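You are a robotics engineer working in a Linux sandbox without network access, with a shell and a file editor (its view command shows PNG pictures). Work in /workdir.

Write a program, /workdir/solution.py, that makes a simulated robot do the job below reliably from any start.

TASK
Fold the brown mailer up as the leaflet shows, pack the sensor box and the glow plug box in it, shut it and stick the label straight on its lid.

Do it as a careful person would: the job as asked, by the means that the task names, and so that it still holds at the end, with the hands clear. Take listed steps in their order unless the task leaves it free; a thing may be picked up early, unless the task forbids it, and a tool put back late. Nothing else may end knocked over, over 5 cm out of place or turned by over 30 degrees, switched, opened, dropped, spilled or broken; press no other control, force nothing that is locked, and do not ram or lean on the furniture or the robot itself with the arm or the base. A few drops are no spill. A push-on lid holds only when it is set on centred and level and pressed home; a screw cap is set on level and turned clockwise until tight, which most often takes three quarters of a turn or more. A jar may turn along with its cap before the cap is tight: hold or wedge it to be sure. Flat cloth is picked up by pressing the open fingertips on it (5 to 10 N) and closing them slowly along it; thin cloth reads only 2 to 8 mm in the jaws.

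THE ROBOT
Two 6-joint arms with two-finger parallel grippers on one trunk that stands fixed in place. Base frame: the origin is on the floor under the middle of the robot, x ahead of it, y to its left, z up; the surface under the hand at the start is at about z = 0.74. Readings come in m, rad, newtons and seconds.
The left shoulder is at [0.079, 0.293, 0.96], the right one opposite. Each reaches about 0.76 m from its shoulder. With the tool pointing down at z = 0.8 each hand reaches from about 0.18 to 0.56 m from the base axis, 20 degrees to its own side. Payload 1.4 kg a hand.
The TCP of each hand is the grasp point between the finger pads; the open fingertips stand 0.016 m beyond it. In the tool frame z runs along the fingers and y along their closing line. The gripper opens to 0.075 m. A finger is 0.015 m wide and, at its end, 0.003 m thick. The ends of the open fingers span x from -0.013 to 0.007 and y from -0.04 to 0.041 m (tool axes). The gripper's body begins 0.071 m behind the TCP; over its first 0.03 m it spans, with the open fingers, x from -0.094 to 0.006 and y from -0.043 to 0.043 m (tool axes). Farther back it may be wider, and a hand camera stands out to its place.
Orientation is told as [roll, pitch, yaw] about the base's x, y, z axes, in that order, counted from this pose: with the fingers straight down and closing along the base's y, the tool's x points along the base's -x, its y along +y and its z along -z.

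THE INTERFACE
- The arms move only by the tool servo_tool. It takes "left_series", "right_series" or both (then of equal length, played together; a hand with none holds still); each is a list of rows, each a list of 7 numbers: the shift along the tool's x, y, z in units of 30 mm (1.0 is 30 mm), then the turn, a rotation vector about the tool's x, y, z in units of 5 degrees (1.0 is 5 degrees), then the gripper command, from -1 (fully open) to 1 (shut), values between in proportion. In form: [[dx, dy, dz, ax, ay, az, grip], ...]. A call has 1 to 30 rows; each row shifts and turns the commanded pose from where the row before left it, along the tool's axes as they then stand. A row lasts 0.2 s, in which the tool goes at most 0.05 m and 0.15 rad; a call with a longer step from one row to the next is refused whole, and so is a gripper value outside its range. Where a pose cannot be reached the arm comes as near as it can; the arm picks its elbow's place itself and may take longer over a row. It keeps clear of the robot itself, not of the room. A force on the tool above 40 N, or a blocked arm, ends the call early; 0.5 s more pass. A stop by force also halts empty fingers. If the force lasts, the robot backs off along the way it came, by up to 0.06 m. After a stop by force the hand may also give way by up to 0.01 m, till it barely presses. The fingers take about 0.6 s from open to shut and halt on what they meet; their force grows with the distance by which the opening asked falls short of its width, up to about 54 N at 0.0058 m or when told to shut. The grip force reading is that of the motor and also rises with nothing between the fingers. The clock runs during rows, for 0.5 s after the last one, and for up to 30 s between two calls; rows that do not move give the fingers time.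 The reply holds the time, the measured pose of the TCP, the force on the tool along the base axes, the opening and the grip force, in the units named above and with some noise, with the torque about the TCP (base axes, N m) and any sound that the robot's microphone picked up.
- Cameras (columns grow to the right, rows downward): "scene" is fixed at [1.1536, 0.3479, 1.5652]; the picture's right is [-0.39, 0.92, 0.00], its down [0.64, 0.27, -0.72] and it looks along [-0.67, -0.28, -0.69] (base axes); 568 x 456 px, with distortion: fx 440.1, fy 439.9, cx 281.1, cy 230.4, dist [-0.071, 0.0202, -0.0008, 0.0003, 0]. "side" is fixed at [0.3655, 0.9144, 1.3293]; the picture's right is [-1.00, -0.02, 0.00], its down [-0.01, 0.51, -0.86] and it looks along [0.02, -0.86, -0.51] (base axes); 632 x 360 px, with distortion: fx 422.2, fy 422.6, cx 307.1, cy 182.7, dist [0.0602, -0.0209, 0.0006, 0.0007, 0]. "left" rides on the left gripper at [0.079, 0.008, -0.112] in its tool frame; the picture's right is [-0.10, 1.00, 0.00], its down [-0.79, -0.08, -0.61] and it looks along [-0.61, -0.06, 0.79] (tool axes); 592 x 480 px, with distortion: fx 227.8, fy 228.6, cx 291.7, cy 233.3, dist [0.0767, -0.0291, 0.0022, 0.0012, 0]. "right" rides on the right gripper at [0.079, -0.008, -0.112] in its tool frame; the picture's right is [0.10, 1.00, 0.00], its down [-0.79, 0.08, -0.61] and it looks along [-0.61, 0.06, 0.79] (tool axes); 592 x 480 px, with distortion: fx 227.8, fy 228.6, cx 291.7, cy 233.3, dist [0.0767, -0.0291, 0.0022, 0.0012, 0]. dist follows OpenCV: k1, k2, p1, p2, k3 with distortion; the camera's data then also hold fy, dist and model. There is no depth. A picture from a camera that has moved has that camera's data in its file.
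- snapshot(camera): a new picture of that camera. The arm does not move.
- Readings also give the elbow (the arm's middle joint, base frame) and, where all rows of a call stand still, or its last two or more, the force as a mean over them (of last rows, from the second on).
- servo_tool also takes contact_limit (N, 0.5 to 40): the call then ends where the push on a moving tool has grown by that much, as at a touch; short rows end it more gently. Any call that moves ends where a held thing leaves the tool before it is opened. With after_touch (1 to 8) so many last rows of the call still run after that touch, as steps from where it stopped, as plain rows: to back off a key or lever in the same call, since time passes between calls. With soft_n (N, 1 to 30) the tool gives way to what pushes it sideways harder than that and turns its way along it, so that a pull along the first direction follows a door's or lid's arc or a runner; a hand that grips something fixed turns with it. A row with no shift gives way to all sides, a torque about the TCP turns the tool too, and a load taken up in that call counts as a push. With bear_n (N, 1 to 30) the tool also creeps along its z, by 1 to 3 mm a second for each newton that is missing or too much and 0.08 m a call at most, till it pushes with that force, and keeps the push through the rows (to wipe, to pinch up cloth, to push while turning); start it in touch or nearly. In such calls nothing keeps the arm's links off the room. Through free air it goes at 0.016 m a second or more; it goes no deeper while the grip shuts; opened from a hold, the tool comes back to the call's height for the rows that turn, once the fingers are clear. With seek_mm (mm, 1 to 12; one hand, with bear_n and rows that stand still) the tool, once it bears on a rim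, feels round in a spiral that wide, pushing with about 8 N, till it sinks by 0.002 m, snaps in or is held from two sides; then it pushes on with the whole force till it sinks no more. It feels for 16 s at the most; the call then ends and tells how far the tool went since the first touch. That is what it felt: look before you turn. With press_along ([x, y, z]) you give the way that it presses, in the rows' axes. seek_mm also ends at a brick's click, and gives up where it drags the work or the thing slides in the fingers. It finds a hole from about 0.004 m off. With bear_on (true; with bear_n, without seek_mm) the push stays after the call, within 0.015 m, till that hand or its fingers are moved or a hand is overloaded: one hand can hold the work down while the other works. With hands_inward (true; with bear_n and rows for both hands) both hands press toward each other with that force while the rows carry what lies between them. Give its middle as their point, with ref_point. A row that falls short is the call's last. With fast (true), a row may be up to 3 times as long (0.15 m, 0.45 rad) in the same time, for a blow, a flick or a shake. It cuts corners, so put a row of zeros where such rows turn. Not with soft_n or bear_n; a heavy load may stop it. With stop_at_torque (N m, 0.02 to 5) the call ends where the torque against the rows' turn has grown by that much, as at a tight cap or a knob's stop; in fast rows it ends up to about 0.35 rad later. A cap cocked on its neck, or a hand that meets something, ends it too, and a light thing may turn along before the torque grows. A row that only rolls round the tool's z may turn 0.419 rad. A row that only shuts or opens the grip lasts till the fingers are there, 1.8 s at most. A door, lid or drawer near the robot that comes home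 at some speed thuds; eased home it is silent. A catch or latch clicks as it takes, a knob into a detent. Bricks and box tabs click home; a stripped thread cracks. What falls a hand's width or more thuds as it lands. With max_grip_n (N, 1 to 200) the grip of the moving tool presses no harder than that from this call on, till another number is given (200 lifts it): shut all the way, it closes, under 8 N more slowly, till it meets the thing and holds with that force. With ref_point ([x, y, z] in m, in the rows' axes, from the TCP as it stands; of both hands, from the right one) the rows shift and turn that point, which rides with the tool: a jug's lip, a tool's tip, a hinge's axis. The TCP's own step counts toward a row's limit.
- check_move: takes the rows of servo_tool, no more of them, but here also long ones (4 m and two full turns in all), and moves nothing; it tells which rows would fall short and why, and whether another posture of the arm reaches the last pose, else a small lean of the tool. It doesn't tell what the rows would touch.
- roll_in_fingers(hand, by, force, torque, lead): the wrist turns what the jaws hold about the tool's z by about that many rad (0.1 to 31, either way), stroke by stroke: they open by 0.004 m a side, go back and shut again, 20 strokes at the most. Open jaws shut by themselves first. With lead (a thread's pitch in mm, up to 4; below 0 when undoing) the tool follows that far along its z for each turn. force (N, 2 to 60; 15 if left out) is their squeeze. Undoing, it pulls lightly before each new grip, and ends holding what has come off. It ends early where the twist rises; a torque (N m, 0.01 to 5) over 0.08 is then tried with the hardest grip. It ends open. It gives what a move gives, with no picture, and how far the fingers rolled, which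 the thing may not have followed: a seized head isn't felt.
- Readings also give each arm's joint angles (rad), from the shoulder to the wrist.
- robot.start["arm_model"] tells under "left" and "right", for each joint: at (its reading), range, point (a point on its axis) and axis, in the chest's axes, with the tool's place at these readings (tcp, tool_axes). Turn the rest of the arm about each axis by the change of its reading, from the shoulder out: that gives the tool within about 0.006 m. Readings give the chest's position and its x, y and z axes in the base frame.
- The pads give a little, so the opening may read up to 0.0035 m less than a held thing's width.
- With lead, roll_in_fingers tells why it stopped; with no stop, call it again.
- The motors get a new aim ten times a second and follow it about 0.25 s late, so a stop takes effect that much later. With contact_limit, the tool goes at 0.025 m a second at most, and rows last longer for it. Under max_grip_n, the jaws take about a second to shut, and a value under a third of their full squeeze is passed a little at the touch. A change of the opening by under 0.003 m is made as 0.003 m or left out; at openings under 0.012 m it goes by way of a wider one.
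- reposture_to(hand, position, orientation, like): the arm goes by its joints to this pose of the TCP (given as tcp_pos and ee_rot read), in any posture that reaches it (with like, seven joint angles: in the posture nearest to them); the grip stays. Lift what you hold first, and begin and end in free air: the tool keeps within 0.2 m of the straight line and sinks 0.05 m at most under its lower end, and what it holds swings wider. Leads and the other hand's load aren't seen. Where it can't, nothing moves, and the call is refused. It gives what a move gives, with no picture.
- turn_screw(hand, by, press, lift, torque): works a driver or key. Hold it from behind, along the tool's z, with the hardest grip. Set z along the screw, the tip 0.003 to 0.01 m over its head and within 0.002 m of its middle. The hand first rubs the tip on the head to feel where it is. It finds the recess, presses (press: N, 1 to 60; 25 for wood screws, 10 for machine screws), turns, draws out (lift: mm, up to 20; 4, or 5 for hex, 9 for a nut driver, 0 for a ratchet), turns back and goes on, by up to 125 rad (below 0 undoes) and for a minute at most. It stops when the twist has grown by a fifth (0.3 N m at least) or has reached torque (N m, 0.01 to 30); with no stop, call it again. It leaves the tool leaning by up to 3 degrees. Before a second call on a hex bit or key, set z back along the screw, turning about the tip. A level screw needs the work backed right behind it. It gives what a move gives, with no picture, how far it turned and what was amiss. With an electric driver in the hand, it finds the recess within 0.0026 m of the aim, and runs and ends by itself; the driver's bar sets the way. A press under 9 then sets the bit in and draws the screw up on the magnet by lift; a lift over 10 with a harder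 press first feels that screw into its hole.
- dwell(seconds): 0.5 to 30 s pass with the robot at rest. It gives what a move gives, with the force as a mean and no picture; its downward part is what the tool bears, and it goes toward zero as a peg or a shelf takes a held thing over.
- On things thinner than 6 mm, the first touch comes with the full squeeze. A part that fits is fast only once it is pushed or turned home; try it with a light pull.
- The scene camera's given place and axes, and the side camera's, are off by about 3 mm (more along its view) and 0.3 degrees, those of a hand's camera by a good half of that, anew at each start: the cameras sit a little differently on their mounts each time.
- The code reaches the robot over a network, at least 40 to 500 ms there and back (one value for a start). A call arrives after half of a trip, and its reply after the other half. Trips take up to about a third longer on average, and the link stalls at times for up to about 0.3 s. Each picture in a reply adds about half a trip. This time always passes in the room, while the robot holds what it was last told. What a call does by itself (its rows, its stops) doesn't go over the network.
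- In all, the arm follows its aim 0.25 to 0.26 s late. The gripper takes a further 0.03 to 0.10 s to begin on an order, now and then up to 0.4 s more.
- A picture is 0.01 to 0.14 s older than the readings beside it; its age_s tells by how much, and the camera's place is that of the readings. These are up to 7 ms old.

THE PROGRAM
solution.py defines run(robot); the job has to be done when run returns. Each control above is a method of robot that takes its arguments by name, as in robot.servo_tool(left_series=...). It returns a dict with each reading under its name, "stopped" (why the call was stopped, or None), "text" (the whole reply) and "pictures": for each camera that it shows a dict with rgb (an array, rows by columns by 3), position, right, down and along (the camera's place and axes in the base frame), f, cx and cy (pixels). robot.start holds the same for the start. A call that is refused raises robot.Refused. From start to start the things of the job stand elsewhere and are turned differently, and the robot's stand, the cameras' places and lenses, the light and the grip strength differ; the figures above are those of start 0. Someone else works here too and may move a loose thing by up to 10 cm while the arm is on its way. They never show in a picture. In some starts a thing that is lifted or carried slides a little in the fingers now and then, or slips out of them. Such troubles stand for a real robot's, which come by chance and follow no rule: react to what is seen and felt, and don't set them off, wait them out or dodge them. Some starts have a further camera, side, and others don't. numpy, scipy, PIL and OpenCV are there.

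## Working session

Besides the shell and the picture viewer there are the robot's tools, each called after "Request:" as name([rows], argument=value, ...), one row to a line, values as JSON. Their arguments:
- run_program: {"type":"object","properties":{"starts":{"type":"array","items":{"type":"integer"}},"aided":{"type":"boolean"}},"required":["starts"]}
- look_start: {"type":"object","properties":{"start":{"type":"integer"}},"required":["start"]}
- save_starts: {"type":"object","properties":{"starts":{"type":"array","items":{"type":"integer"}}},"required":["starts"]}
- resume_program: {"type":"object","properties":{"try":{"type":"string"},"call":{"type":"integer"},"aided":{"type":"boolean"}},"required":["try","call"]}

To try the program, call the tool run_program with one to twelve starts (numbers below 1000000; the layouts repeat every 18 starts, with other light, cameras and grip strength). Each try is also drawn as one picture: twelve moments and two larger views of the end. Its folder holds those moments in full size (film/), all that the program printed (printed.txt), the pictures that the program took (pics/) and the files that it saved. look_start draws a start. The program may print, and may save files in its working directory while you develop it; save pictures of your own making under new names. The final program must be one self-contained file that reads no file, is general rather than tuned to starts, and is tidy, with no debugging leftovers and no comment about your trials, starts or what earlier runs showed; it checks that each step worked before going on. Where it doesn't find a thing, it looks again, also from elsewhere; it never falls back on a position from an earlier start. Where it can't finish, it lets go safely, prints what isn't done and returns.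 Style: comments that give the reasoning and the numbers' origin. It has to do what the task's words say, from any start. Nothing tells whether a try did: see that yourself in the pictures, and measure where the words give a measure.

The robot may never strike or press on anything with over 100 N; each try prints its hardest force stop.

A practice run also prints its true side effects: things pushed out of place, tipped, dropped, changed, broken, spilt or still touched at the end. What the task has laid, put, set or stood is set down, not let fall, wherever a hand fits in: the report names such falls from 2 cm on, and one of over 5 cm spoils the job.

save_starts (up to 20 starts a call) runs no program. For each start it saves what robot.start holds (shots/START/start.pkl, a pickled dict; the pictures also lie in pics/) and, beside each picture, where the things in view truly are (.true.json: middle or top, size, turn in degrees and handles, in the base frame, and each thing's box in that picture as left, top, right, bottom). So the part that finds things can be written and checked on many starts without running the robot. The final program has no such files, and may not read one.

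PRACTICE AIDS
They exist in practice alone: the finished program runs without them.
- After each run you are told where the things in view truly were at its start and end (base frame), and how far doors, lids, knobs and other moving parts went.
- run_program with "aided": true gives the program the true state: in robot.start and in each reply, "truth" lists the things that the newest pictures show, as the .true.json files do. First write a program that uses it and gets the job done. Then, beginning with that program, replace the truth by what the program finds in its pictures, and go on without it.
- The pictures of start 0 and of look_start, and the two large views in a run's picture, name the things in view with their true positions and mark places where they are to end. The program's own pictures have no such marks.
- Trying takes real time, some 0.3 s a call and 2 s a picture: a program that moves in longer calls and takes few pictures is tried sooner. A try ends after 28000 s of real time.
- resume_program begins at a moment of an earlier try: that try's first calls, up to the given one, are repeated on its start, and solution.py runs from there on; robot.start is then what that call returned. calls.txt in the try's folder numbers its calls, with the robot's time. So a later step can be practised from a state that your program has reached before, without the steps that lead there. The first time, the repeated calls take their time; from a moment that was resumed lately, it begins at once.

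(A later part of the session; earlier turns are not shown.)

```bash
cd /workdir && wc -l src/*.py && cat src/80_job.py
```

```text
    94 src/10_base.py
   101 src/20_kin.py
    63 src/25_shape.py
   139 src/30_mailer.py
   182 src/40_vision.py
   234 src/45_track.py
   129 src/47_things.py
   278 src/50_rig.py
   191 src/60_aims.py
   305 src/70_watch.py
   427 src/75_handle.py
   449 src/80_job.py
    15 src/90_run.py
  2607 total


# ------------------------------------------------------------------ the job

LATCHED = {"outer": 90, "top": 82, "inner": 97, "front ear": 90, "back ear": 90}    # a finished side wall's creases
SHUT = ("lid", "tuck", "left wing", "right wing")                                   # all square once the lid is shut


class Step:
    """A part of the job: its words, how it is done and checked, the hardest poses that it asks
    of the hands (in the mailer's frame), and the hand and wall that hold the mailer meanwhile.
    A step that only eases later ones may be passed over when it will not succeed."""

    def __init__(self, what, act, done, clamp=None, eases=False, **aims):
        self.what, self.act, self.done, self.clamp, self.eases = what, act, done, clamp, eases
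        self.tries = 5
        self.needs = [(hand, aim) for hand in aims for aim in aims[hand]]
        if clamp:
            self.needs += [(clamp[0], backed(clamp_aim(*clamp), 0.055)), (clamp[0], clamp_aim(*clamp).pushing(-HOLD_N * Z))]


class Job(Handler):
    def __init__(self, robot):
        super().__init__(robot)
        self.latched = set()    # the finished side walls
        self.closed = False     # whether the lid has been seen shut
        self.label_held = None  # the right hand's swing and flip while it holds the label
        self.pressed = False    # whether the label has been pressed on
        self.label = None       # x, y, yaw of the label on the lid, in the mailer's frame

    # -------------------------------------------------------------- front and back wall

    def stroke(self, hand, flap):
        """Lifts a flat flap's edge off the table."""
        self.pin(hand, stroke_aim(hand, flap, -2), 18, 0.04 * Z)
        # The jaws shut no farther than the flap is long, or the hind finger would slide onto it.
        length = EDGES[flap][2]
        self.grip(hand, (length - 0.5) / 1000, max_grip_n=200)
        # The last mm take up the pads' give: gently, unless the table's friction alone takes 8 N.
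        self.grip(hand, (length - 4) / 1000, max_grip_n=13 if self.reading[hand + "_finger_force"] < 8 else 200)
        # The first degrees go slowly, so that the unloaded fingertip slides up to the edge before it rises.
        self.move(hand, self.placed([stroke_aim(hand, flap, a, length - 4, 19) for a in (-1.5, -1, -0.5, 0.5, 4, 10, 20, 30, 40)]), 0.1)
        self.trace("stroked", 90)
        self.move(hand, self.placed([stroke_aim(hand, flap, 40, 75, 10)]), max_grip_n=200)
        self.move(hand, self.placed([stroke_aim(hand, flap, a).moved(z * Z) for a, z in ((40, 0.008), (20, 0.04))]), 0.1)
        self.tracker.expect(f"{hand} {flap}" if flap == "inner" else flap, 12)

    def expect_wall(self, wall, angle):
        """The ears are dragged back a little as they leave the table."""
        self.tracker.expect(wall, angle)
        for side in SIDE:
            self.tracker.expect(f"{side} {wall} ear", -9, 4)

    def raise_back(self):
        self.pin("right", BACK_PIN, 16)
        self.go("left", back_aim(*BACK_START).moved(0.05 * Z))
        self.arrive("left", back_aim(*BACK_START))
        self.drive("left", self.placed([back_aim(*p) for p in BACK]), tries=2, limit=10)
        self.robot.dwell(seconds=28)
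        self.trace("peak", 120)
        out = [back_aim(a, 0, 50, 108, -70, lean, 70) for a, lean in ((140, 32), (115, 38), (95, 46), (78, 50))]
        self.ease("left", out + [backed(out[-1], 0.04)])
        self.let_go("right", mm(0, -40, 40))
        self.expect_wall("back", 82)
        self.tracker.expect("lid", -2, 4)

    def raise_front(self):
        self.park("right")
        self.pin("left", FRONT_PIN, way=mm(0, -35, 30))
        first = front_aim(0, 80).moved(0.005 * Z)
        self.go("right", first.moved(0.05 * Z))
        self.arrive("right", first)
        way = [(min(self.angle("front") - 6, 20), 60), (25, 57), (45, 53), (62, 47), (78, 41), (90, 39), (115, 41), (140, 45), (156, 46)]
        way = self.placed([front_aim(*p) for p in way])
        self.drive("right", way[:5], tries=0, limit=11)
        # At the top of the arc the loaded wrist would spring up over the rim, so the push is turned downward.
        push = self.arms["right"].push[:3]
        self.move("right", [way[5].pushing(push - 0.45 * np.linalg.norm(push[:2]) * Z)], 0.1)
        self.drive("right", way[6:], tries=2, limit=11)
        self.robot.dwell(seconds=28)
        self.trace("peak", 80)
        self.ease("right", [front_aim(a, 46) for a in (140, 115, 95, 78)] + [backed(front_aim(78, 46), 0.03)])
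        self.let_go("left", mm(0, -25, 30), mm(0, -50, 85))
        self.expect_wall("front", 87)

    # -------------------------------------------------------------- side walls

    def fold_ear(self, side, wall):
        lean, now = self.angle(wall), self.angle(f"{side} {wall} ear")
        first = ear_aim(side, wall, now, lean, 18, 26)
        self.go(side, backed(first, 0.04))
        self.arrive(side, first)
        # Beyond 90 degrees the push bends the wall outward, so the finger slides down the ear meanwhile.
        way = [ear_aim(side, wall, a, min(90, lean + 6 * (a > 0)), 4, np.interp(a, [70, 130], [26, 12]))
               for a in (now, 10, 50, 75, 100, 125, 146) if a >= now]
        self.drive(side, self.placed(way), limit=8, tries=2)
        self.trace("ear", 100)
        self.robot.dwell(seconds=8)
        out = [ear_aim(side, wall, a, lean, 4, 14) for a in (120, 95, 68)]
        self.ease(side, out + [backed(out[-1], 0.04)])
        self.tracker.expect(f"{side} {wall} ear", 86)

    def right_back_wall(self, side):
        """Pulls the back wall upright by its ear."""
        lean = self.angle("back")
        grasp = at(side, on_panel("right back ear", (122, 96, 1.4), ear=90, back=lean), -90, 30, -90, 30)
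        self.pinch(side, grasp, 0.045, 0.025)
        self.drive(side, self.placed([Aim(about(mm(0, WALL_Y, 1.4), X * rad(96 - lean)) @ grasp.at)]), limit=5, tries=1)
        self.trace("righted", 0)
        here = Aim(self.goal(side), 0.03)
        self.move(side, [here, backed(here, 0.045)])
        self.tracker.expect("back", 86, 4)

    def roll_wall(self, side):
        sprung = self.angle(f"{side} outer") > 30
        if not sprung and not self.latched and self.angle("back") < 84:
            self.right_back_wall(side)
        first, *way = [roll_aim(side, *p) for p in (ROLL_AGAIN if sprung else ROLL_UP) + ROLL_DOWN]
        self.go(side, first.moved(0.04 * Z))
        self.arrive(side, first)
        self.clicks = 0
        self.drive(side, self.placed(way), tries=0)
        self.trace("rolled", 0)
        self.seat_tabs(side)
        self.move(side, self.placed([side_grasp(side, 26, 32)]))
        self.release(side, 0.032, 0.075)
        stands = self.wall_stands(side)
        # Tabs that have only caught in their slots let go again later, so they are pressed home from above.
        for y in (15, -15, 0):
            if stands and self.clicks < 2:
                self.pin(side, top_aim(side, y), 22, 0.03 * Z)
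                self.trace("topped", 0)
                self.let_go(side, 0.03 * Z)
                stands = self.wall_stands(side)
        if stands and self.clicks >= 2:
            self.latched.add(side)
            for part, angle in LATCHED.items():
                self.tracker.lock(f"{side} {part}", angle)
            for wall in ("front", "back"):      # held upright by their ears
                self.tracker.lock(wall, 89)

    def wall_stands(self, side):
        """Looks at a side wall that has just been let go: with its tabs out, it springs open."""
        for part in ("outer", "top", "inner"):
            self.tracker.expect(f"{side} {part}", LATCHED[part], 12 if part == "outer" and self.clicks < 2 else 4)
        self.look()
        if self.angle(f"{side} outer") < 30:    # the finger has passed over the flap
            self.tracker.expect(f"{side} top", 0, 2)
            self.tracker.expect(f"{side} inner", 6)
        return self.angle(f"{side} outer") > 80

    def seat_tabs(self, side):
        """Pinches the wall, which slides its tabs along the floor to their slots, and works downward
        until both click. Rocking lets the outer pad slip, so that the inner one can draw them in."""
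        for width in (0.0085, 0.0095, 0.009):
            self.move(side, self.placed([side_grasp(side, 36, 22)]), 0.06)
            self.grip(side, width)
            self.trace(f"pinched {self.reading[side + '_finger_force']}", 0)
            for z, lean in ((34, 44), (32, 22), (28, 40)):
                if self.clicks < 2:
                    self.move(side, self.placed([side_grasp(side, z, lean=lean).pushing(-16 * Z)]), 0.06)
                    self.trace(f"rocked {self.reading[side + '_finger_force']}", 0)
            if self.clicks >= 2:
                break

    # -------------------------------------------------------------- packing

    def pack(self, name):
        down = berth_aim(name, self.take(name))
        # Where there is room, the box stays low over the table as far as the lid and then goes round its wing.
        for step in (mm(-215, 140, 18), mm(-215, 40, 112), mm(-160, 0, 112)):
            aim = down.moved(step - down.at[1, 3] * Y)
            box = apply(self.tracker.frame @ aim.at, self.arms["left"].load[:, :3])
            if self.room_here([("left", aim)]) > 0.4 and clearance((box, 0.02), self.obstacles()) > 0 and clearance((box, 0.035), TRUNK) > 0:
                with suppress(Blocked):
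                    self.bear(aim.within(self.tracker.frame))
        self.bear(self.placed([down.moved(0.085 * Z)])[0])
        self.confirm("left")
        self.lower(self.placed([backed(down, 0.068)])[0])
        self.put_down(self.placed([down])[0], 0.008, 0.085)

    def push_forward(self):
        """Spreads the jaws between the first box and the back wall, which leaves 10 mm for the tuck.

        A plain push would slide the light mailer along."""
        self.go("left", backed(spread_aim(0), 0.085))
        self.arrive("left", spread_aim(0))
        self.move("left", self.placed([spread_aim(t) for t in np.linspace(0.2, 1, 7)]), 0.05)
        self.drive("left", [], limit=3, tolerance=0.0015, tries=2)
        end = Aim(spread_aim(1).at, 0.03)
        self.move("left", self.placed([end, backed(end, 0.085)]), 0.1)
        del self.packed["glow plug box"]

    # -------------------------------------------------------------- the lid

    def bend_tuck(self):
        def turning(lid, tuck, rest):
            return Aim(tuck_grasp("right", lid, tuck).at, torque=0.23 * rad(tuck - rest) * X)

        self.pinch("right", tuck_grasp("right", self.angle("lid"), self.angle("tuck"), 36), 0.075, 0.055)
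        self.move("right", self.placed([turning(-14, 50, 24), turning(-22, 80, 40), turning(-28, 108, 55)]), 0.08)
        self.trace("bent", 90, 10)
        self.move("right", self.placed([turning(-20, 80, 55), turning(-14, 55, 55)]), 0.08)
        self.release("right", 0.04, 0.075)
        self.tracker.expect("lid", -4, 4)
        self.tracker.expect("tuck", 50)

    def fold_wing(self, side):
        lid, now = self.angle("lid"), rad(self.angle(f"{side} wing"))
        first = wing_aim(side, lid, WING_X + 46 * np.cos(now), 46 * np.sin(now) - 20, 56)
        self.go(side, backed(first, 0.035))
        self.arrive(side, first)
        self.drive(side, self.placed([wing_aim(side, lid, *p) for p in WING]), limit=8, tries=2)
        self.move(side, self.placed([wing_aim(side, lid, 46, 20, 21.5)]), 0.05)
        self.trace("wing", 60)
        self.robot.dwell(seconds=8)
        self.move(side, self.placed([wing_aim(side, lid, *p) for p in ((52, 40, 50), (80, 42, 56), (115, 36, 56))]), 0.1)
        self.tracker.expect(f"{side} wing", 96)

    def push_tuck(self, lid, tuck, *jaws, limit):
        """One short push on the tuck, and a look at it; returns the angle that the lid has come to."""
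        self.drive("right", self.placed([tuck_aim(lid, tuck, *jaws)]), limit=limit, tries=1)
        self.tracker.loosen(0.0015, 1)
        self.tracker.expect("lid", lid, 8)
        self.tracker.expect("tuck", tuck, 8)
        if self.tracker.follow(self.views()) <= POOR_FIT:
            raise Moved("the mailer slips away")
        tip = inverse(self.tracker.frames[NAMES.index("tuck")]) @ self.tip("right")
        along = tip[1, 3] + abs(tip[1, 1]) * self.width("right") / 2
        self.trace(f"tuck {lid:.0f}/{tuck:.0f} seen {self.angle('lid'):.0f}/{self.angle('tuck'):.0f} r {along * 1000 - TUCK_Y:.0f}", 0)
        if not TUCK_Y + 10 < along * 1000 < TUCK_END + 2:
            raise Failed("the finger slides off the tuck")
        return self.angle("lid")

    def tuck_in(self):
        lid, now = self.angle("lid"), self.angle("tuck")
        first = tuck_aim(lid, now, off=16)
        self.go("right", first.moved(0.03 * Z))
        self.arrive("right", first)
        # Both creases give under the one finger, so it has to go along with the lid as that is seen to lean.
        for tuck in np.arange(98, now, -7)[::-1]:
            lid = self.push_tuck(lid + np.interp(tuck, [70, 90], [3, 0]), tuck, limit=4)
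        for least, *rest in TUCK_IN[:2]:
            lid = self.push_tuck(max(least, lid + 2), *rest, limit=7)
        if self.angle("tuck") < 103:
            raise Failed("the tuck does not bend far enough to pass inside the front wall")
        self.drive("right", self.placed([tuck_aim(*p) for p in TUCK_IN[2:]]), limit=8, tries=2)
        self.trace("pinch", 90, 3)

    def shut(self):
        again = self.angle("lid") > 66 and self.angle("tuck") > 78
        if again:
            self.go("right", LID_DOWN[0].moved(0.03 * Z))
        else:
            self.pin("left", rim_aim("left"), 20, mm(-25, 0, 35))
            self.tuck_in()
        self.move("right", self.placed(LID_DOWN), 0.05)
        self.trace("shut", 90, 3)
        self.robot.dwell(seconds=28)
        self.let_go("right", 0.05 * Z)
        if not again:
            self.let_go("left", mm(-25, 0, 35))
        for crease in SHUT:
            self.tracker.expect(crease, 90, 12 if crease == "lid" else 4)
        self.look()
        # Seen along the front wall, a shut lid may read 7 degrees open; then a second pressing has to do.
        self.closed = self.angle("lid") > (79 if again else 85) and self.angle("tuck") > 78
        if self.closed:
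            for crease in SHUT:
                self.tracker.lock(crease, 90)

    # -------------------------------------------------------------- the label

    def label_way(self):
        """The swing and flip with which the right hand can best both take the label and lay it."""
        feeder = inverse(self.things["feeder"][0])

        def score(way):
            taking = feeder @ np.array([backed(label_aim(-28, 4, 35, *way), 0.035).at, label_aim(-16, 80, 35, *way).at])
            here = self.room_here([("right", aim) for aim in sum(label_path(*way), [])])
            there = self.comfort("right", taking, 0.03, panel_blocks(self.tracker["mailer"])).min()
            return min(1, there) + 0.4 * max(here, 0) - np.interp(abs(way[0]), [0, 30, 40], [0, 0.1, 0.45])

        return max(product((0, 15, -15, 30, -30, 40, -40), (1, -1)), key=score)

    def take_label(self):
        """Peels the label off the feeder by its overhanging end, once there is room to lay it."""
        self.park("left")
        way = self.label_way()
        self.settle([("right", aim) for aim in sum(label_path(*way), [])] + [("left", LABEL_PINS[0])])
        grasp = label_aim(-28, 4, 35, *way, 30)
        feeder = inverse(self.things["feeder"][0])
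        before = backed(grasp, 0.035).within(feeder)
        self.reach("right", before)
        self.find_label()
        if gap(feeder, inverse(self.things["feeder"][0]))[0] > 0.015:
            raise Moved("the label keeps moving")
        self.come_back("right", before)
        feeder = inverse(self.things["feeder"][0])
        for aim in (backed(grasp, 0.02), grasp):
            self.move("right", [aim.within(feeder)])
            self.trim("right")
        self.grip("right", 0)
        self.move("right", [label_aim(y, z, 35, *way).within(feeder) for y, z in ((-26, 14), (-20, 30), (-16, 50), (-16, 80))], 0.04)
        self.label_held = way
        self.trace("label taken", 0)

    def lay_label(self):
        if self.label is not None:
            raise Failed("it has stuck askew and cannot be taken off again")
        if not self.label_held:
            self.take_label()
        down, out = label_path(*self.label_held)
        self.reach("right", self.placed(down)[0])
        self.glance("right")
        self.arrive("right", down[0])
        self.move("right", self.placed(down[1:]), 0.04)
        self.label_held = None
        # The glue holds on to the lower finger, so the other hand pins the label while that is drawn out.
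        self.pin("left", self.roomiest("left", LABEL_PINS), 8, mm(-15, 0, 35))
        self.move("right", self.placed(out), 0.03)
        self.let_go("left", mm(-15, 0, 35))
        self.trace("label laid", 0)
        self.press_label()

    def press_label(self):
        """Presses the label on from end to end, with the hand that has more room."""
        ways = {hand: [label_press(hand, y) for y in (27, 0, -27)] for hand in ("right", "left")}
        hand = max(ways, key=lambda hand: min(0.7, self.room_here([(hand, aim) for aim in ways[hand]])))
        self.settle([(hand, aim) for aim in ways[hand]])
        self.park(OTHER[hand])
        self.go(hand, ways[hand][0].moved(0.03 * Z))
        for aim in self.placed(ways[hand]):
            self.press(hand, aim, 10)
            self.let_go(hand)
        self.let_go(hand, 0.05 * Z)
        self.pressed = True

    def review(self):
        """Once the lid is shut, it is searched for the label as well."""
        super().review()
        for hand in ("right", "left") if self.closed and not self.label_held else ():
            self.peer(hand, apply(self.tracker.frame, LABEL_SEAT[:3, 3]), range(90, 271, 30), (60, 78), 0.22)
            self.label = self.spot_on_mailer("label", self.look(), LABEL_SEAT[2, 3], ())
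            self.trace(f"label on lid {None if self.label is None else self.label * [1e3, 1e3, 57.3]}")
            if self.label is not None or not self.pressed:
                break

    def is_labelled(self):
        return self.label is not None and abs(wrap(self.label[2], np.pi)) < rad(8)

    # -------------------------------------------------------------- the order of work

    def stages(self):
        """The leaflet's steps, in groups within which a step may be undone by a later one."""
        def over(crease, angle, carrier=None):
            """A fold is past mending, and so counts as done, once the panel that follows it is well on its way."""
            return lambda: self.angle(crease) > angle or carrier is not None and self.angle(carrier) > 50

        def edge(hand, flap):
            crease, carrier = {"front": ("front", None), "tuck": ("tuck", "back"), "inner": (f"{hand} inner", f"{hand} outer")}[flap]
            return Step(f"lifting the {crease} flap's edge", partial(self.stroke, hand, flap), over(crease, 9, carrier), eases=True,
                        **{hand: [stroke_aim(hand, flap, tilt, 75, 20) for tilt in (0, 20, 40)]})

        def side_wall(side, clamp):
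            steps = [edge(side, "inner")]
            for wall in ("front", "back"):
                first = ear_aim(side, wall, -13, 85, 18, 26)
                aims = [backed(first, 0.04), first, ear_aim(side, wall, 146, 88), backed(ear_aim(side, wall, 68, 88), 0.04)]
                steps.append(Step(f"folding the {side} {wall} ear", partial(self.fold_ear, side, wall),
                                  over(f"{side} {wall} ear", 62, f"{side} outer"), clamp, **{side: aims}))
            aims = [roll_aim(side, *p) for p in (ROLL_UP + ROLL_DOWN)[::2]] + [backed(side_grasp(side, 18), 0.085)]
            return steps + [Step(f"rolling the {side} wall", partial(self.roll_wall, side), lambda: side in self.latched, clamp, **{side: aims})]

        def box(name):
            return Step(f"packing the {name}", partial(self.pack, name), lambda: name in self.packed,
                        left=[berth_aim(name), berth_aim(name).moved(0.085 * Z)])

        def wing(side):
            return Step(f"folding the {side} wing", partial(self.fold_wing, side), over(f"{side} wing", 82, "lid"), (OTHER[side], "front"),
                        **{side: [backed(wing_aim(side, -6, 128, -20, 56), 0.035), *(wing_aim(side, -6, *p) for p in WING[1::2])]})

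        clearing = [Step(f"moving the {name} out of the way", partial(self.set_aside, name), partial(self.aside, name), eases=True)
                    for name in BOXES]
        folding = [
            [edge("left", "front")],
            [edge("left", "tuck"),
             Step("raising the back wall", self.raise_back, over("back", 70), right=[BACK_PIN.pushing(-HOLD_N * Z)],
                  left=[back_aim(*p) for p in [BACK_START] + BACK[1::2]])],
            [edge("left", "front"),
             Step("raising the front wall", self.raise_front, over("front", 72), left=[FRONT_PIN.pushing(-HOLD_N * Z)],
                  right=[front_aim(*p) for p in ((0, 80), (45, 52), (90, 37), (120, 41), (156, 46))])],
            [edge("right", "inner")],
            side_wall("left", ("right", "front")),
            side_wall("right", ("left", "side")),
        ]
        return [clearing + stage for stage in folding] + [
            [box("glow plug box"),
             Step("making room for the second box", self.push_forward, lambda: self.packed["glow plug box"][1] < -0.019, eases=True,
                  left=[spread_aim(0), backed(spread_aim(1), 0.085)])],
            [box("sensor box")],
            [Step("bending the tuck", self.bend_tuck, over("tuck", 36, "lid"), ("left", "front"),
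                  right=[backed(tuck_grasp("right", -14, 20, 36), 0.075), tuck_grasp("right", -28, 108)]),
             wing("right"), wing("left"),
             Step("shutting the lid", self.shut, lambda: self.closed, left=[rim_aim("left").pushing(-20 * Z)],
                  right=[tuck_aim(-3, 48, off=16).moved(0.03 * Z), *(tuck_aim(*p) for p in TUCK_IN), LID_DOWN[1]])],
            [Step("laying the label straight on the lid", self.lay_label, self.is_labelled),
             Step("pressing the label on", self.press_label, lambda: self.pressed)],
        ]

    def attempt(self, step, later):
        self.trace("== " + step.what)
        if step.needs:
            self.settle(step.needs, *later[:4])
        if step.clamp:
            self.clamp(*step.clamp)
        else:
            self.unclamp()
            for hand in set(HANDS) - {hand for hand, _ in step.needs} if step.needs else ():
                self.park(hand)
        step.act()

    @staticmethod
    def pending(stages):
        """The steps from the first undone one on."""
        return list(dropwhile(lambda step: step.eases and step.tries <= 0 or step.done(), sum(stages, [])))

    def work(self, stages):
        """Does the first step that the pictures show undone until a stage is complete; takes finished stages off the list."""
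        while stages:
            if not self.pending(stages[:1]):
                del stages[0]
                continue
            step, *later = self.pending(stages)
            if step.tries <= 0:
                raise Failed(f"{step.what} did not succeed")
            try:
                self.attempt(step, [other.needs for other in later if other.needs])
                step.tries -= 1
                self.awkward = []
            except (Failed, self.robot.Refused) as trouble:
                print(f"{step.what}: {trouble}")
                step.tries -= 0.5 if isinstance(trouble, Moved) else 1
                self.withdraw()
                if isinstance(trouble, Blocked):
                    self.awkward.append(self.tracker["mailer"][:3].copy())
                    self.park_both()
                self.tracker.loosen(0.005, 7)
            self.review()
```

```bash
cd /workdir && grep -n "" runs/073_start129/full.txt | sed -n '/folding the left front ear/,$p' | cut -c1-330 | head -70
```

```text
42:  == folding the left front ear
43:[310 t=564] ear  l off[1.1 0.7 1. ] F[1.1 -1.2 -0.5] w0.0/2.6 | (472,72,-71) RI=16
44:[316 t=575] look 0.94 LFE=89 RI=11 
45:  == folding the left back ear
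46:[334 t=602] ear  l off[1.7 -0.9 0.9] F[2.4 1.3 -1.1] w0.0/2.6 | RI=16
47:[340 t=614] look 0.91 back=78 LBE=80 RBE=-10 RW=-3 
48:  == rolling the left wall
49:[351 t=633] righted  l off[0.1 0.6 2.7] F[0.9 2.7 -4.1] w1.9/2.6 | LBE=83
50:[379 t=673] rolled  l off[3.6 0.2 -0.1] F[0.5 -0.3 -2.7] w25.0/2.6 | back=84
51:[381 t=676] pinched 25.5  w9.6/2.6 | 
52:[382 t=678] rocked 20.6  l off[1.9 1.5 3.6] F[ 0.  0. -16.] w8.6/2.6 | 
53:[383 t=680] rocked 22.6  l off[-1.3 -8.7 -13.1] F[ 0.  0. -16.] w8.6/2.6 | 
54:[384 t=681] rocked 8.6  l off[ 0.2 -18.8 -16.6] F[ 0.  0. -16.] w9.9/2.9 | 
55:   [386] !! stopped in row 1 (left hand): the held thing left the tool; the commanded pose is now the measured one
56:[387 t=687] pinched 44.9  w8.0/2.6 | 
57:[388 t=689] rocked 45.4  l off[-0.2 -6.3 0.4] F[ 0.  0. -16.] w8.3/2.6 | 
58:[389 t=691] rocked 46.0  l off[-1.4 -3.1 0.7] F[ 0.  0. -16.] w8.3/2.6 | 
59:[390 t=692] rocked 45.8  l off[-0.9 -6.9 4.1] F[ 0.  0. -16.] w8.3/2.6 | 
60:   [392] !! stopped in row 1 (left hand): the held thing left the tool; the commanded pose is now the measured one
61:[393 t=698] pinched 4.6  w9.3/2.6 | 
62:[394 t=701] rocked 5.2  l off[-2.2 -13.2 -15. ] F[ 0.  0. -16.] w9.6/2.6 | 
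63:[395 t=702] rocked 5.1  l off[-4.7 -14.7 -25.5] F[ 0.  0. -16.] w9.3/2.6 | 
64:[396 t=704] rocked 5.1  l off[-2.3 -18.5 -17.1] F[ 0.  0. -16.] w9.6/2.6 | 
65:[404 t=710] look 0.94 lid=-3 LO=53 LT=32 LI=89  !LI=89(74)
66:[408 t=710] look 0.94   !LI=89(74)
67:  == rolling the left wall
68:[426 t=743] rolled  l off[2.6 2.2 2.1] F[0.6 0.1 -1.5] w25.0/2.6 | (470,76,-70) back=82 LI=73
69:[428 t=746] pinched 8.8  w9.6/2.6 | 
70:[429 t=748] rocked 6.5  l off[2.1 -3.4 -6. ] F[ 0.  0. -16.] w9.3/2.6 | 
71:[430 t=750] rocked 5.9  l off[-0.7 -3.3 -15.6] F[ 0.  0. -16.] w9.0/2.6 | 
72:[431 t=751] rocked 6.8  l off[ 0.8 -10.7 -15.4] F[ 0.  0. -16.] w9.3/2.6 | 
73:   [433] !! stopped in row 1 (left hand): the held thing left the tool; the commanded pose is now the measured one
74:[434 t=757] pinched 19.0  w8.6/2.6 | 
75:[435 t=759] rocked 6.4  l off[ 0.4 -15.9 -12.1] F[ 0.  0. -16.] w9.9/2.6 | 
76:   [436] !! stopped in row 3 (left hand): the held thing left the tool; the commanded pose is now the measured one
77:[437 t=763] rocked 2.4  w9.3/2.6 | 
78:[438 t=765] rocked 5.3  l off[-0.8 -17.2 -16.1] F[ 0.  0. -16.] w9.9/2.6 | 
79:   [440] !! stopped in row 1 (left hand): the held thing left the tool; the commanded pose is now the measured one
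80:[441 t=770] pinched 49.9  w8.0/2.6 | 
81:[442 t=772] rocked 50.5  l off[0.1 -9.4 -1.8] F[ 0.  0. -16.] w8.3/2.6 | 
82:[443 t=774] rocked 50.4  l off[-1.3 -7.4 -1.7] F[ 0.  0. -16.] w8.3/2.6 | 
83:[444 t=776] rocked 50.6  l off[-0. -12.2  1.7] F[ 0.  0. -16.] w8.3/2.6 | 
84:[452 t=782] look 0.93 LFE=96 LT=20 LI=101 RBE=-7  !LFE=96(88) !LT=20(35) !LI=101(74)
85:[456 t=782] look 0.93 LBE=72  !LFE=96(88) !LBE=72(83) !LT=18(35) !LI=102(74)
86:  == rolling the left wall
87:[473 t=813] rolled  l off[2.5 2. 4.4] F[0.3 -0.4 -0.3] w25.0/2.6 | LFE=88 LBE=83 LT=35 LI=73
88:[475 t=816] pinched 8.4  w9.9/2.6 | 
89:[476 t=818] rocked 7.0  l off[1. -3. -6.2] F[ 0.  0. -16.] w9.3/2.6 | 
90:[477 t=819] rocked 5.8  l off[-1.6 -4.8 -17.9] F[ 0.  0. -16.] w9.0/2.6 | 
91:[478 t=821] rocked 5.9  l off[ 0.7 -11.9 -16.9] F[ 0.  0. -16.] w9.3/2.6 | 
92:   [480] !! stopped in row 1 (left hand): the held thing left the tool; the commanded pose is now the measured one
93:   [481] !! stopped in row 1 (left hand): the held thing left the tool; the commanded pose is now the measured one
94:[481 t=827] pinched 4.5  w10.2/2.6 | 
95:[482 t=829] rocked 4.4  l off[-3.1 -17. -15.3] F[ 0.  0. -16.] w10.2/2.6 | 
96:[483 t=831] rocked 3.1  l off[-6.6 -19.7 -26.1] F[ 0.  0. -16.] w9.9/2.6 | 
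97:[484 t=833] rocked 3.2  l off[-4.4 -23.3 -19.4] F[ 0.  0. -16.] w9.9/2.6 | 
98:   [486] !! stopped in row 1 (left hand): the held thing left the tool; the commanded pose is now the measured one
99:[486 t=837] pinched 12.0  w9.3/2.6 | 
100:[487 t=839] rocked 6.6  l off[-2.1 -12.6 -13.2] F[ 0.  0. -16.] w9.3/2.6 | 
101:[488 t=840] rocked 5.5  l off[-4.7 -12.5 -20.2] F[ 0.  0. -16.] w9.3/2.6 | 
102:[489 t=842] rocked 6.3  l off[-2.7 -19. -18.6] F[ 0.  0. -16.] w9.3/2.6 | 
103:[497 t=848] look 0.88 (467,80,-68) LFE=96 LBE=71 LT=79 LI=96 RI=12  !LFE=96(88) !LBE=71(83) !LT=79(35) !LI=96(74) TILT 1
104:[502 t=856] PEER left [427.5 179.2 779.4] True
105:[506 t=856] look 0.89 left inner 0.95 LT=69 LI=32  !LFE=96(88) !LBE=70(83) !LT=69(35) !LI=32(73) TILT 1
106:  == rolling the left wall
107:   [522] !! stopped in row 3 (left hand): the held thing left the tool; the commanded pose is now the measured one
108:[523 t=883] rolled  w25.0/2.6 | back=79 LFE=88 LBE=83 LT=35 LI=73 RI=16 TILT 1 z 0.743
109:[525 t=886] pinched 20.4  w9.0/2.6 | TILT 1 z 0.743
110:[526 t=888] rocked 19.3  l off[3.9 0. 3.3] F[ 0.  0. -16.] w8.6/2.6 | TILT 1 z 0.743
111:[527 t=890] rocked 19.2  l off[3.3 4.6 1.7] F[ 0.  0. -16.] w9.0/2.6 | TILT 1 z 0.743
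```

```bash
cd /workdir && cat src/60_aims.py
```

```text
# ------------------------------------------------------------------ hand poses
# All paths are written in mm for the mailer's right side and mirrored for its left.


def at(side, point, camera, lean=0, toward=0, width=0.0):
    """An aim in the mailer's frame; camera and toward are headings in degrees from its x."""
    flip = np.array([SIDE[side], 1, 1])
    return Aim(tool(flip * point / 1000, flip * heading(rad(camera)), lean, flip * heading(rad(toward))), width / 1000)


def on_panel(name, point, **angles):
    """Where a point of the flat blank (mm) lies in the mailer's frame, with creases at these angles."""
    point = np.array(point, float)
    while name != "floor":
        parent, hinge, axis, _ = PANELS[name]
        point = apply(about(hinge * 1000, axis * rad(angles.get(name.split()[-1], 0))), point)
        name = parent
    return point


def backed(aim, distance):
    """The aim drawn back along the fingers."""
    return aim.moved(-distance * aim.at[:3, 2])


# Where a flat flap is taken by its edge: middle of its crease, way out, length, camera's heading, lean toward it.
EDGES = {"front": ((40, -WALL_Y), -Y, FRONT_END - WALL_Y, 0, 0),
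         "tuck": ((35, TUCK_Y), Y, TUCK_END - TUCK_Y, 0, 0),
         "inner": ((INNER_X, -3), X, END_X - INNER_X, -90, 26)}


def stroke_aim(side, flap, tilt, width=75.0, newtons=0.0):
    """Open jaws astride a flat flap, tilted about the fingertip that presses behind its crease."""
    crease, out, length, camera, lean = EDGES[flap]
    pivot = np.r_[crease, CARD * 1000] - out * 0.65 * (75 - length)
    flip = np.array([SIDE[side], 1, 1])
    upright = at(side, pivot + out * width / 2 + 7 * np.sin(rad(lean)) * Z, camera, lean, camera).at
    tilted = about(flip * pivot / 1000, rad(tilt) * np.cross(flip * out, Z)) @ upright
    force = -newtons * (Z + flip * out * (0.08 + tilt / 220))
    return Aim(tilted, width / 1000, force, np.cross(flip * pivot / 1000 - tilted[:3, 3], force))


def front_aim(angle, r):
    return at("right", on_panel("front", (30, -WALL_Y - r, -2.5), front=angle), 185, np.interp(angle, [20, 120, 165], [48, 66, 60]), -82)


def back_aim(angle, lid, x, y, camera=-44, lean=49, toward=48):
    return at("left", on_panel("tuck", (x, y, -3), back=angle, lid=lid, tuck=8 * (y > TUCK_Y)), camera, lean, toward)


# The finger's way under the tuck and down the rising lid and back wall, as arguments of back_aim.
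BACK_START = (0, 0, 80, 290)
BACK = [(0, 0, 65, 274), (4, 3, 62, 272), (10, 8, 60, 262), (18, 12, 58, 212), (30, 14, 58, 200),
        (41, 14, 58, 168, -55, 51, 56), (47, 8, 56, 132, -65, 52, 62), (53, 0, 54, 109, -70, 52, 65),
        (70, 0, 52, 107, -70, 51, 65), (90, 0, 50, 107, -75, 46, 68), (115, 0, 48, 107, -70, 38, 70),
        (140, 0, 45, 108, -60, 32, 70), (158, 0, 45, 105, -60, 30, 70)]
# Where the other hand pins the floor meanwhile, leaning out of the rising wall's way.
BACK_PIN = at("left", (0, -32, 2.8), -15, 49, -110, 6)
FRONT_PIN = at("right", (0, 22, 2.8), 180, 8, -175, 10)


def front_grasp(side, wall, x=-44, lean=32, width=None):
    """Jaws across the front wall, 22 mm below its rim, the wrist leaning away from the given side."""
    aim = at(side, (x, -WALL_Y, 46), 180, lean, 180)
    return Aim(about(mm(0, -WALL_Y, 1.4), X * rad(90 - wall)) @ aim.at, width and width / 1000)


def ear_aim(side, wall, angle, lean, off=4, height=16):
    way = {"front": [(-125, 50, -35), (-105, 50, -15), (-100, 50, -15), (-95, 56, -25), (-85, 57, -12)],
           "back": [(-50, 55, 35), (-80, 55, 0), (-90, 55, -10), (-120, 50, -30), (-135, 52, -45)]}[wall]
    point = on_panel(f"right {wall} ear", (130, (WALL_Y + height) * (1 if wall == "back" else -1), -off), ear=angle, **{wall: lean})
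    return at(side, point, *(np.interp(angle, [-35, 0, 45, 90, 140], column) for column in np.transpose(way)))


def roll_aim(side, x, z, lean, width, back=20, y=-10):
    """Jaws across a side wall, with the inner fingertip at x, z."""
    aim = at(side, (x, y, z), -90, np.hypot(lean, back), deg(np.arctan2(-back, lean)), width)
    across = aim.at[:3, 1]
    return aim.moved(across * np.sign(across[0]) * SIDE[side] * width / 2000)


# The way of the inner fingertip over a side wall: x, z, lean outward, opening, lean to the front, y.
ROLL_UP = [(245, 5, 50, 0, 10, -15), (210, 5, 50, 0, 10, -20), (182, 22, 50, 0, 12, -20), (160, 55, 46, 0, 18, -15),
           (130, 82, 42, 10, 25, -10), (100, 91, 40, 36, 30, -5), (78, 91, 36, 46, 33, 0)]
ROLL_AGAIN = [(120, 97, 50, 74, 25, -5), (70, 100, 46, 72, 30, 0), (50, 94, 42, 62, 34, 0)]
ROLL_DOWN = [(62, 76, 27, 44, 34, 0), (60, 58, 16, 42, 33, 2), (64, 45, 6, 36, 32, 4), (73, 38, 0, 25, 32, 5)]


def side_grasp(side, z, width=None, lean=32):
    """Jaws across a side wall, the wrist leaning to the front to keep clear of the lid."""
    aim = at(side, (90, 5 - (z - 30) * np.tan(rad(32)) + 0.3 * (lean - 32), z), -90, lean, -90)
    return Aim(aim.at, width and width / 1000)


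def top_aim(side, y):
    """Shut fingertips on a side wall's top, over its inner layer."""
    return at(side, (88.5, y, 70), -90, 20, -90)


def clamp_aim(hand, wall):
    return front_grasp(OTHER[hand], 89) if wall == "front" else side_grasp(hand, 42)


def box_grasp(flip=1, lean=0, width=None):
    """Jaws across a box's width, in a frame under its middle."""
    return Aim(tool(0.007 * Z, flip * X, lean), width)


# Where the boxes are let go: y, and a tilt that keeps the wrist off the standing lid.
BERTHS = {"glow plug box": (2, 8), "sensor box": (24, 17)}


def berth_aim(name, lean=0):
    y, tilt = BERTHS[name]
    return box_grasp(-1, lean).within(pose(mm(-9, y, 2.8) + BOXES[name][1] / 2 * np.sin(rad(tilt)) * Z, turn(X * rad(tilt))))


def spread_aim(share):
    """The jaws opening from beside the back wall, the hind finger nearly staying where it is."""
    return at("right", (-9, 33 - 13 * share, 12), 180, 12, -90, 46 * share)


def lid_frame(lid, tuck):
    """Takes the mailer's frame along with a tuck that was upright."""
    return about(mm(0, WALL_Y, 1.4 + LID_Y - WALL_Y), X * rad(lid)) @ about(mm(0, WALL_Y, 1.4 + TUCK_Y - WALL_Y), X * rad(tuck))


def tuck_grasp(side, lid, tuck, width=None):
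    """Jaws across the tuck, 22 mm from its crease, the wrist leaning out to the side."""
    return Aim(lid_frame(lid, tuck) @ at(side, (42, WALL_Y, 195), 0, 50, 0).at, width and width / 1000)


def wing_aim(side, lid, x, ahead, width):
    """Jaws across the lid's plane, the front fingertip at x and so many mm ahead of that plane."""
    aim = at(side, (x, WALL_Y - ahead, 127), -13, 70, -13, width)
    across = aim.at[:3, 1] * np.sign(aim.at[1, 1])
    return Aim(lid_frame(lid, 0) @ shifted(aim.at, across * width / 2000), aim.width)


WING = [(125, 16, 56), (114, 33, 58), (99, 43, 60), (80, 43, 58), (60, 38, 50), (46, 32, 42)]


def rim_aim(side):
    """Shut fingertips on a side wall's top, the hand leaning out of the lid's way."""
    return at(side, (91, -5, 71), -120, 35, -15, 3)


def tuck_aim(lid, tuck, r=42, width=74, off=3):
    """Jaws astride the tuck's crease: the front fingertip r mm along the tuck, the hind finger behind the lid."""
    axes = turn(X * rad(max(0, lid - 12))) @ at("right", Z, 0, np.interp(lid, [10, 60], [42, 10])).at[:3, :3]
    tip = on_panel("tuck", (15, TUCK_Y + r, -off), back=90, lid=lid, tuck=tuck)
    return Aim(pose((tip + axes[:, 1] * np.sign(axes[1, 1]) * width / 2) / 1000, axes), width / 1000)


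# The tuck passes inside the front wall only when bent by 107 degrees, with the lid at about 56.
TUCK_IN = [(8, 108, 42, 50), (36, 117, 41, 44), (56, 116, 34, 37), (69, 112, 26, 29)]


def lid_press(y, z, lean, width, newtons):
    """The hind fingertip on the lid while the front one lets the tuck go."""
    aim = at("right", (15, y, z), 0, lean, -78, width)
    return aim.moved(-aim.at[:3, 1] * np.sign(aim.at[1, 1]) * width / 2000).pushing(-newtons * Z)


LID_DOWN = [lid_press(-27, 100, 20, 40, 6), lid_press(-32, 72, 12, 44, 11)]


def label_aim(y, z, pitch, swing, flip, width=None):
    """Jaws over and under the label's near end, in its frame; swing turns the hand in the label's plane."""
    level = np.array([flip * X, -flip * Z, Y]).T
    return Aim(pose(mm(0, y, z), turn(-X * rad(pitch)) @ turn(Z * rad(swing)) @ level), width and width / 1000)


LABEL_SEAT = pose(mm(20, 0, 69))   # the label's frame on the shut lid, as on the leaflet's last picture


def label_path(swing, flip):
    """The way down, on which the label's far end meets the lid first, and the open jaws' way out from under its near end."""
    down = [label_aim(y, z, 45, swing, flip) for y, z in ((-6, 72), (-6, 53), (-18, 34), (-23, 17))]
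    out = [label_aim(y, z, 45, swing, flip, 14) for y, z in ((-19, 21), (-32, 26), (-58, 36))]
    return [[aim.within(LABEL_SEAT) for aim in part] for part in (down, out)]


def label_press(hand, y):
    """Both fingertips on the laid label, side by side across it."""
    return at(hand, (20 * SIDE[hand], y, 68), -90, 10, -90, 30)


LABEL_PINS = [at("left", (-20, 22, 68), camera, lean, toward) for lean in (25, 38, 50) for toward in (20, 50) for camera in (0, 40, -40)]
```

```bash
cd /workdir && cat tmp/c40.py; python3 tmp/c40.py 73 | cut -c1-260; ls runs/073_start129 | head; cat tmp/c16.py; cat tmp/c20.py
```

```text
import sys; sys.path.insert(0,'/workdir/dev')
from lib import *
import re
for run in sorted(glob.glob('/workdir/runs/0[67]*_start*')):
    run=os.path.basename(run)
    if int(run[:3])<int(sys.argv[1]): continue
    try: D=load(run); txt=open(f'/workdir/runs/{run}/full.txt').read()
    except Exception as e: continue
    L={e['n']:e for e in D['log']}; G=groups(D)
    for m in re.finditer(r'== rolling the (\w+) wall(.*?)(?===|\Z)',txt,re.S):
        side,body=m.groups(); ev=re.findall(r'\[(\d+) t=\d+\] (rolled|pinched|rocked) ?([\d.]+)?',body)
        if not ev: continue
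        a,b=int(ev[0][0]),int(ev[-1][0]); s=''
        E={int(n):(k,f) for n,k,f in ev}
        for n in range(a-6,b+4):
            if n in E and E[n][0]=='pinched': s+=' P%.0f'%float(E[n][1])
            elif n in E and E[n][0]=='rocked': s+='.'
            s+='C'*str(L[n]['r'].get('heard')).count('click') if n in L else ''
        g=next((g for g in G if g['n']>b),None)
        if g is None: continue
        t=dict(zip(CREASES,deg(g['true'][3:])))
        print(run[:3],run[9:],side[0],a,s,'| O%.0f T%.0f I%.0f f%.0f b%.0f'%(t[side+' outer'],t[side+' top'],t[side+' inner'],t['front'],t['back']),'righted'*('righted' in body))
073 114 l 399  P50... P1..CC | O90 T80 I99 f89 b88 righted
073 114 r 559  P49..CC | O90 T84 I95 f89 b88 
073 119 l 422  P17..CC | O90 T81 I99 f89 b88 righted
073 119 r 561  P43..CC | O90 T82 I97 f89 b88 
073 128 l 368  P50... P1... P59... | O90 T73 I106 f89 b82 righted
073 128 r 521  P45...CC | O90 T85 I94 f89 b88 
073 129 l 379  P26... P45... P5... | O53 T34 I74 f89 b82 righted
073 129 l 426  P9... P19... P50... | O54 T35 I74 f88 b80 
073 129 l 473  P8... P4... P12... | O58 T35 I74 f88 b79 
073 129 l 523  P20... P12... P8... | O57 T35 I74 f89 b79 
073 129 l 568  P17... P1... P11... | O58 T35 I74 f90 b79 
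073 130 l 364  P51...CC | O90 T79 I101 f88 b88 righted
073 130 r 505  P48..CC | O90 T84 I95 f89 b88 
073 132 l 398  P51.CC | O90 T82 I97 f90 b88 righted
073 132 r 516  P48... P0.CC | O90 T82 I97 f90 b88 
073 133 l 401  P44.CC | O90 T82 I98 f90 b88 righted
073 133 r 560  P44...CC | O90 T89 I90 f89 b88 
073 135 l 447  P57...CC | O90 T82 I97 f90 b88 righted
073 135 r 605  P56... P8... P4.CC | O90 T82 I97 f90 b88 
073 136 l 375  P45..CC | O90 T83 I96 f89 b88 righted
073 136 r 539  P55...CC | O90 T85 I95 f89 b89 
073 138 l 353  P49... P2... P8... | O90 T76 I103 f88 b83 righted
073 138 r 506  P45... P56...CC P7 | O90 T83 I97 f89 b88 
073 140 l 627  P53..CC | O90 T83 I96 f89 b88 righted
073 140 r 785  P51...CC | O90 T87 I93 f89 b88 
073 141 l 343  P53..CC | O90 T82 I97 f89 b88 righted
073 141 r 457  P46..CC | O90 T85 I95 f90 b88 
calls.txt
film
film.png
full.txt
log.pkl
pics
printed.txt
solution.py
import sys; sys.path.insert(0,'/workdir/dev')
from lib import *
# run:hand:from:to
np.set_printoptions(precision=0)
for run,h,a,b in [a.split(':') for a in sys.argv[1:]]:
    D=load(run); print('==',run)
    for e in D['log']:
        if int(a)<=e['n']<=int(b):
            if 'pic' in e: print(e['n'],e['kw']['camera'],end='; '); continue
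            tr=Tracker(D['chains']); tr.x=e['x']; r=e['r']; M=inverse(tr.frame)
            q=np.array(r[h+'_joint angles'])[JOINTS]; arm=Arm(D['chains'][h],e['qd'][h]); arm.push=e['push'][h]
            tip=(M@D['chains'][h].tip(q-arm.bend(),tr[h]))[:3,3]*1e3; goal=(M@D['chains'][h].tip(arm.q,tr[h]))[:3,3]*1e3
            f=lambda v:' '.join('%.0f'%x for x in v)
            print(e['n'],''.join(k[0] for k in e['kw'] if 'series' in k),'tip',f(tip),'| off',f(tip-goal),'| F',f(M[:3,:3]@arm.push[:3]),'| w%.1f'%(r[h+'_gripper_width']*1e3))
import sys; sys.path.insert(0,'/workdir/dev')
from lib import *
# run x,y,z half W cams call... : zoom on a point of the mailer's frame
D=load(sys.argv[1]); p=mm(*map(float,sys.argv[2].split(','))); half=float(sys.argv[3])/1e3; W=int(sys.argv[4]); cams=sys.argv[5].split(','); ims=[]
for c in cams:
  for n in map(int,sys.argv[6:]):
    e=min((e for e in D['snaps'] if e['kw']['camera']==c),key=lambda e:abs(e['n']-n+0.9)); v,tr=getview(D,e)
    im=gaze(v,apply(tr.frame,p),half,W); cv2.putText(im,str(e['n']),(3,14),0,0.5,(0,0,255)); ims.append(im)
grid(ims,len(sys.argv[6:]))
```

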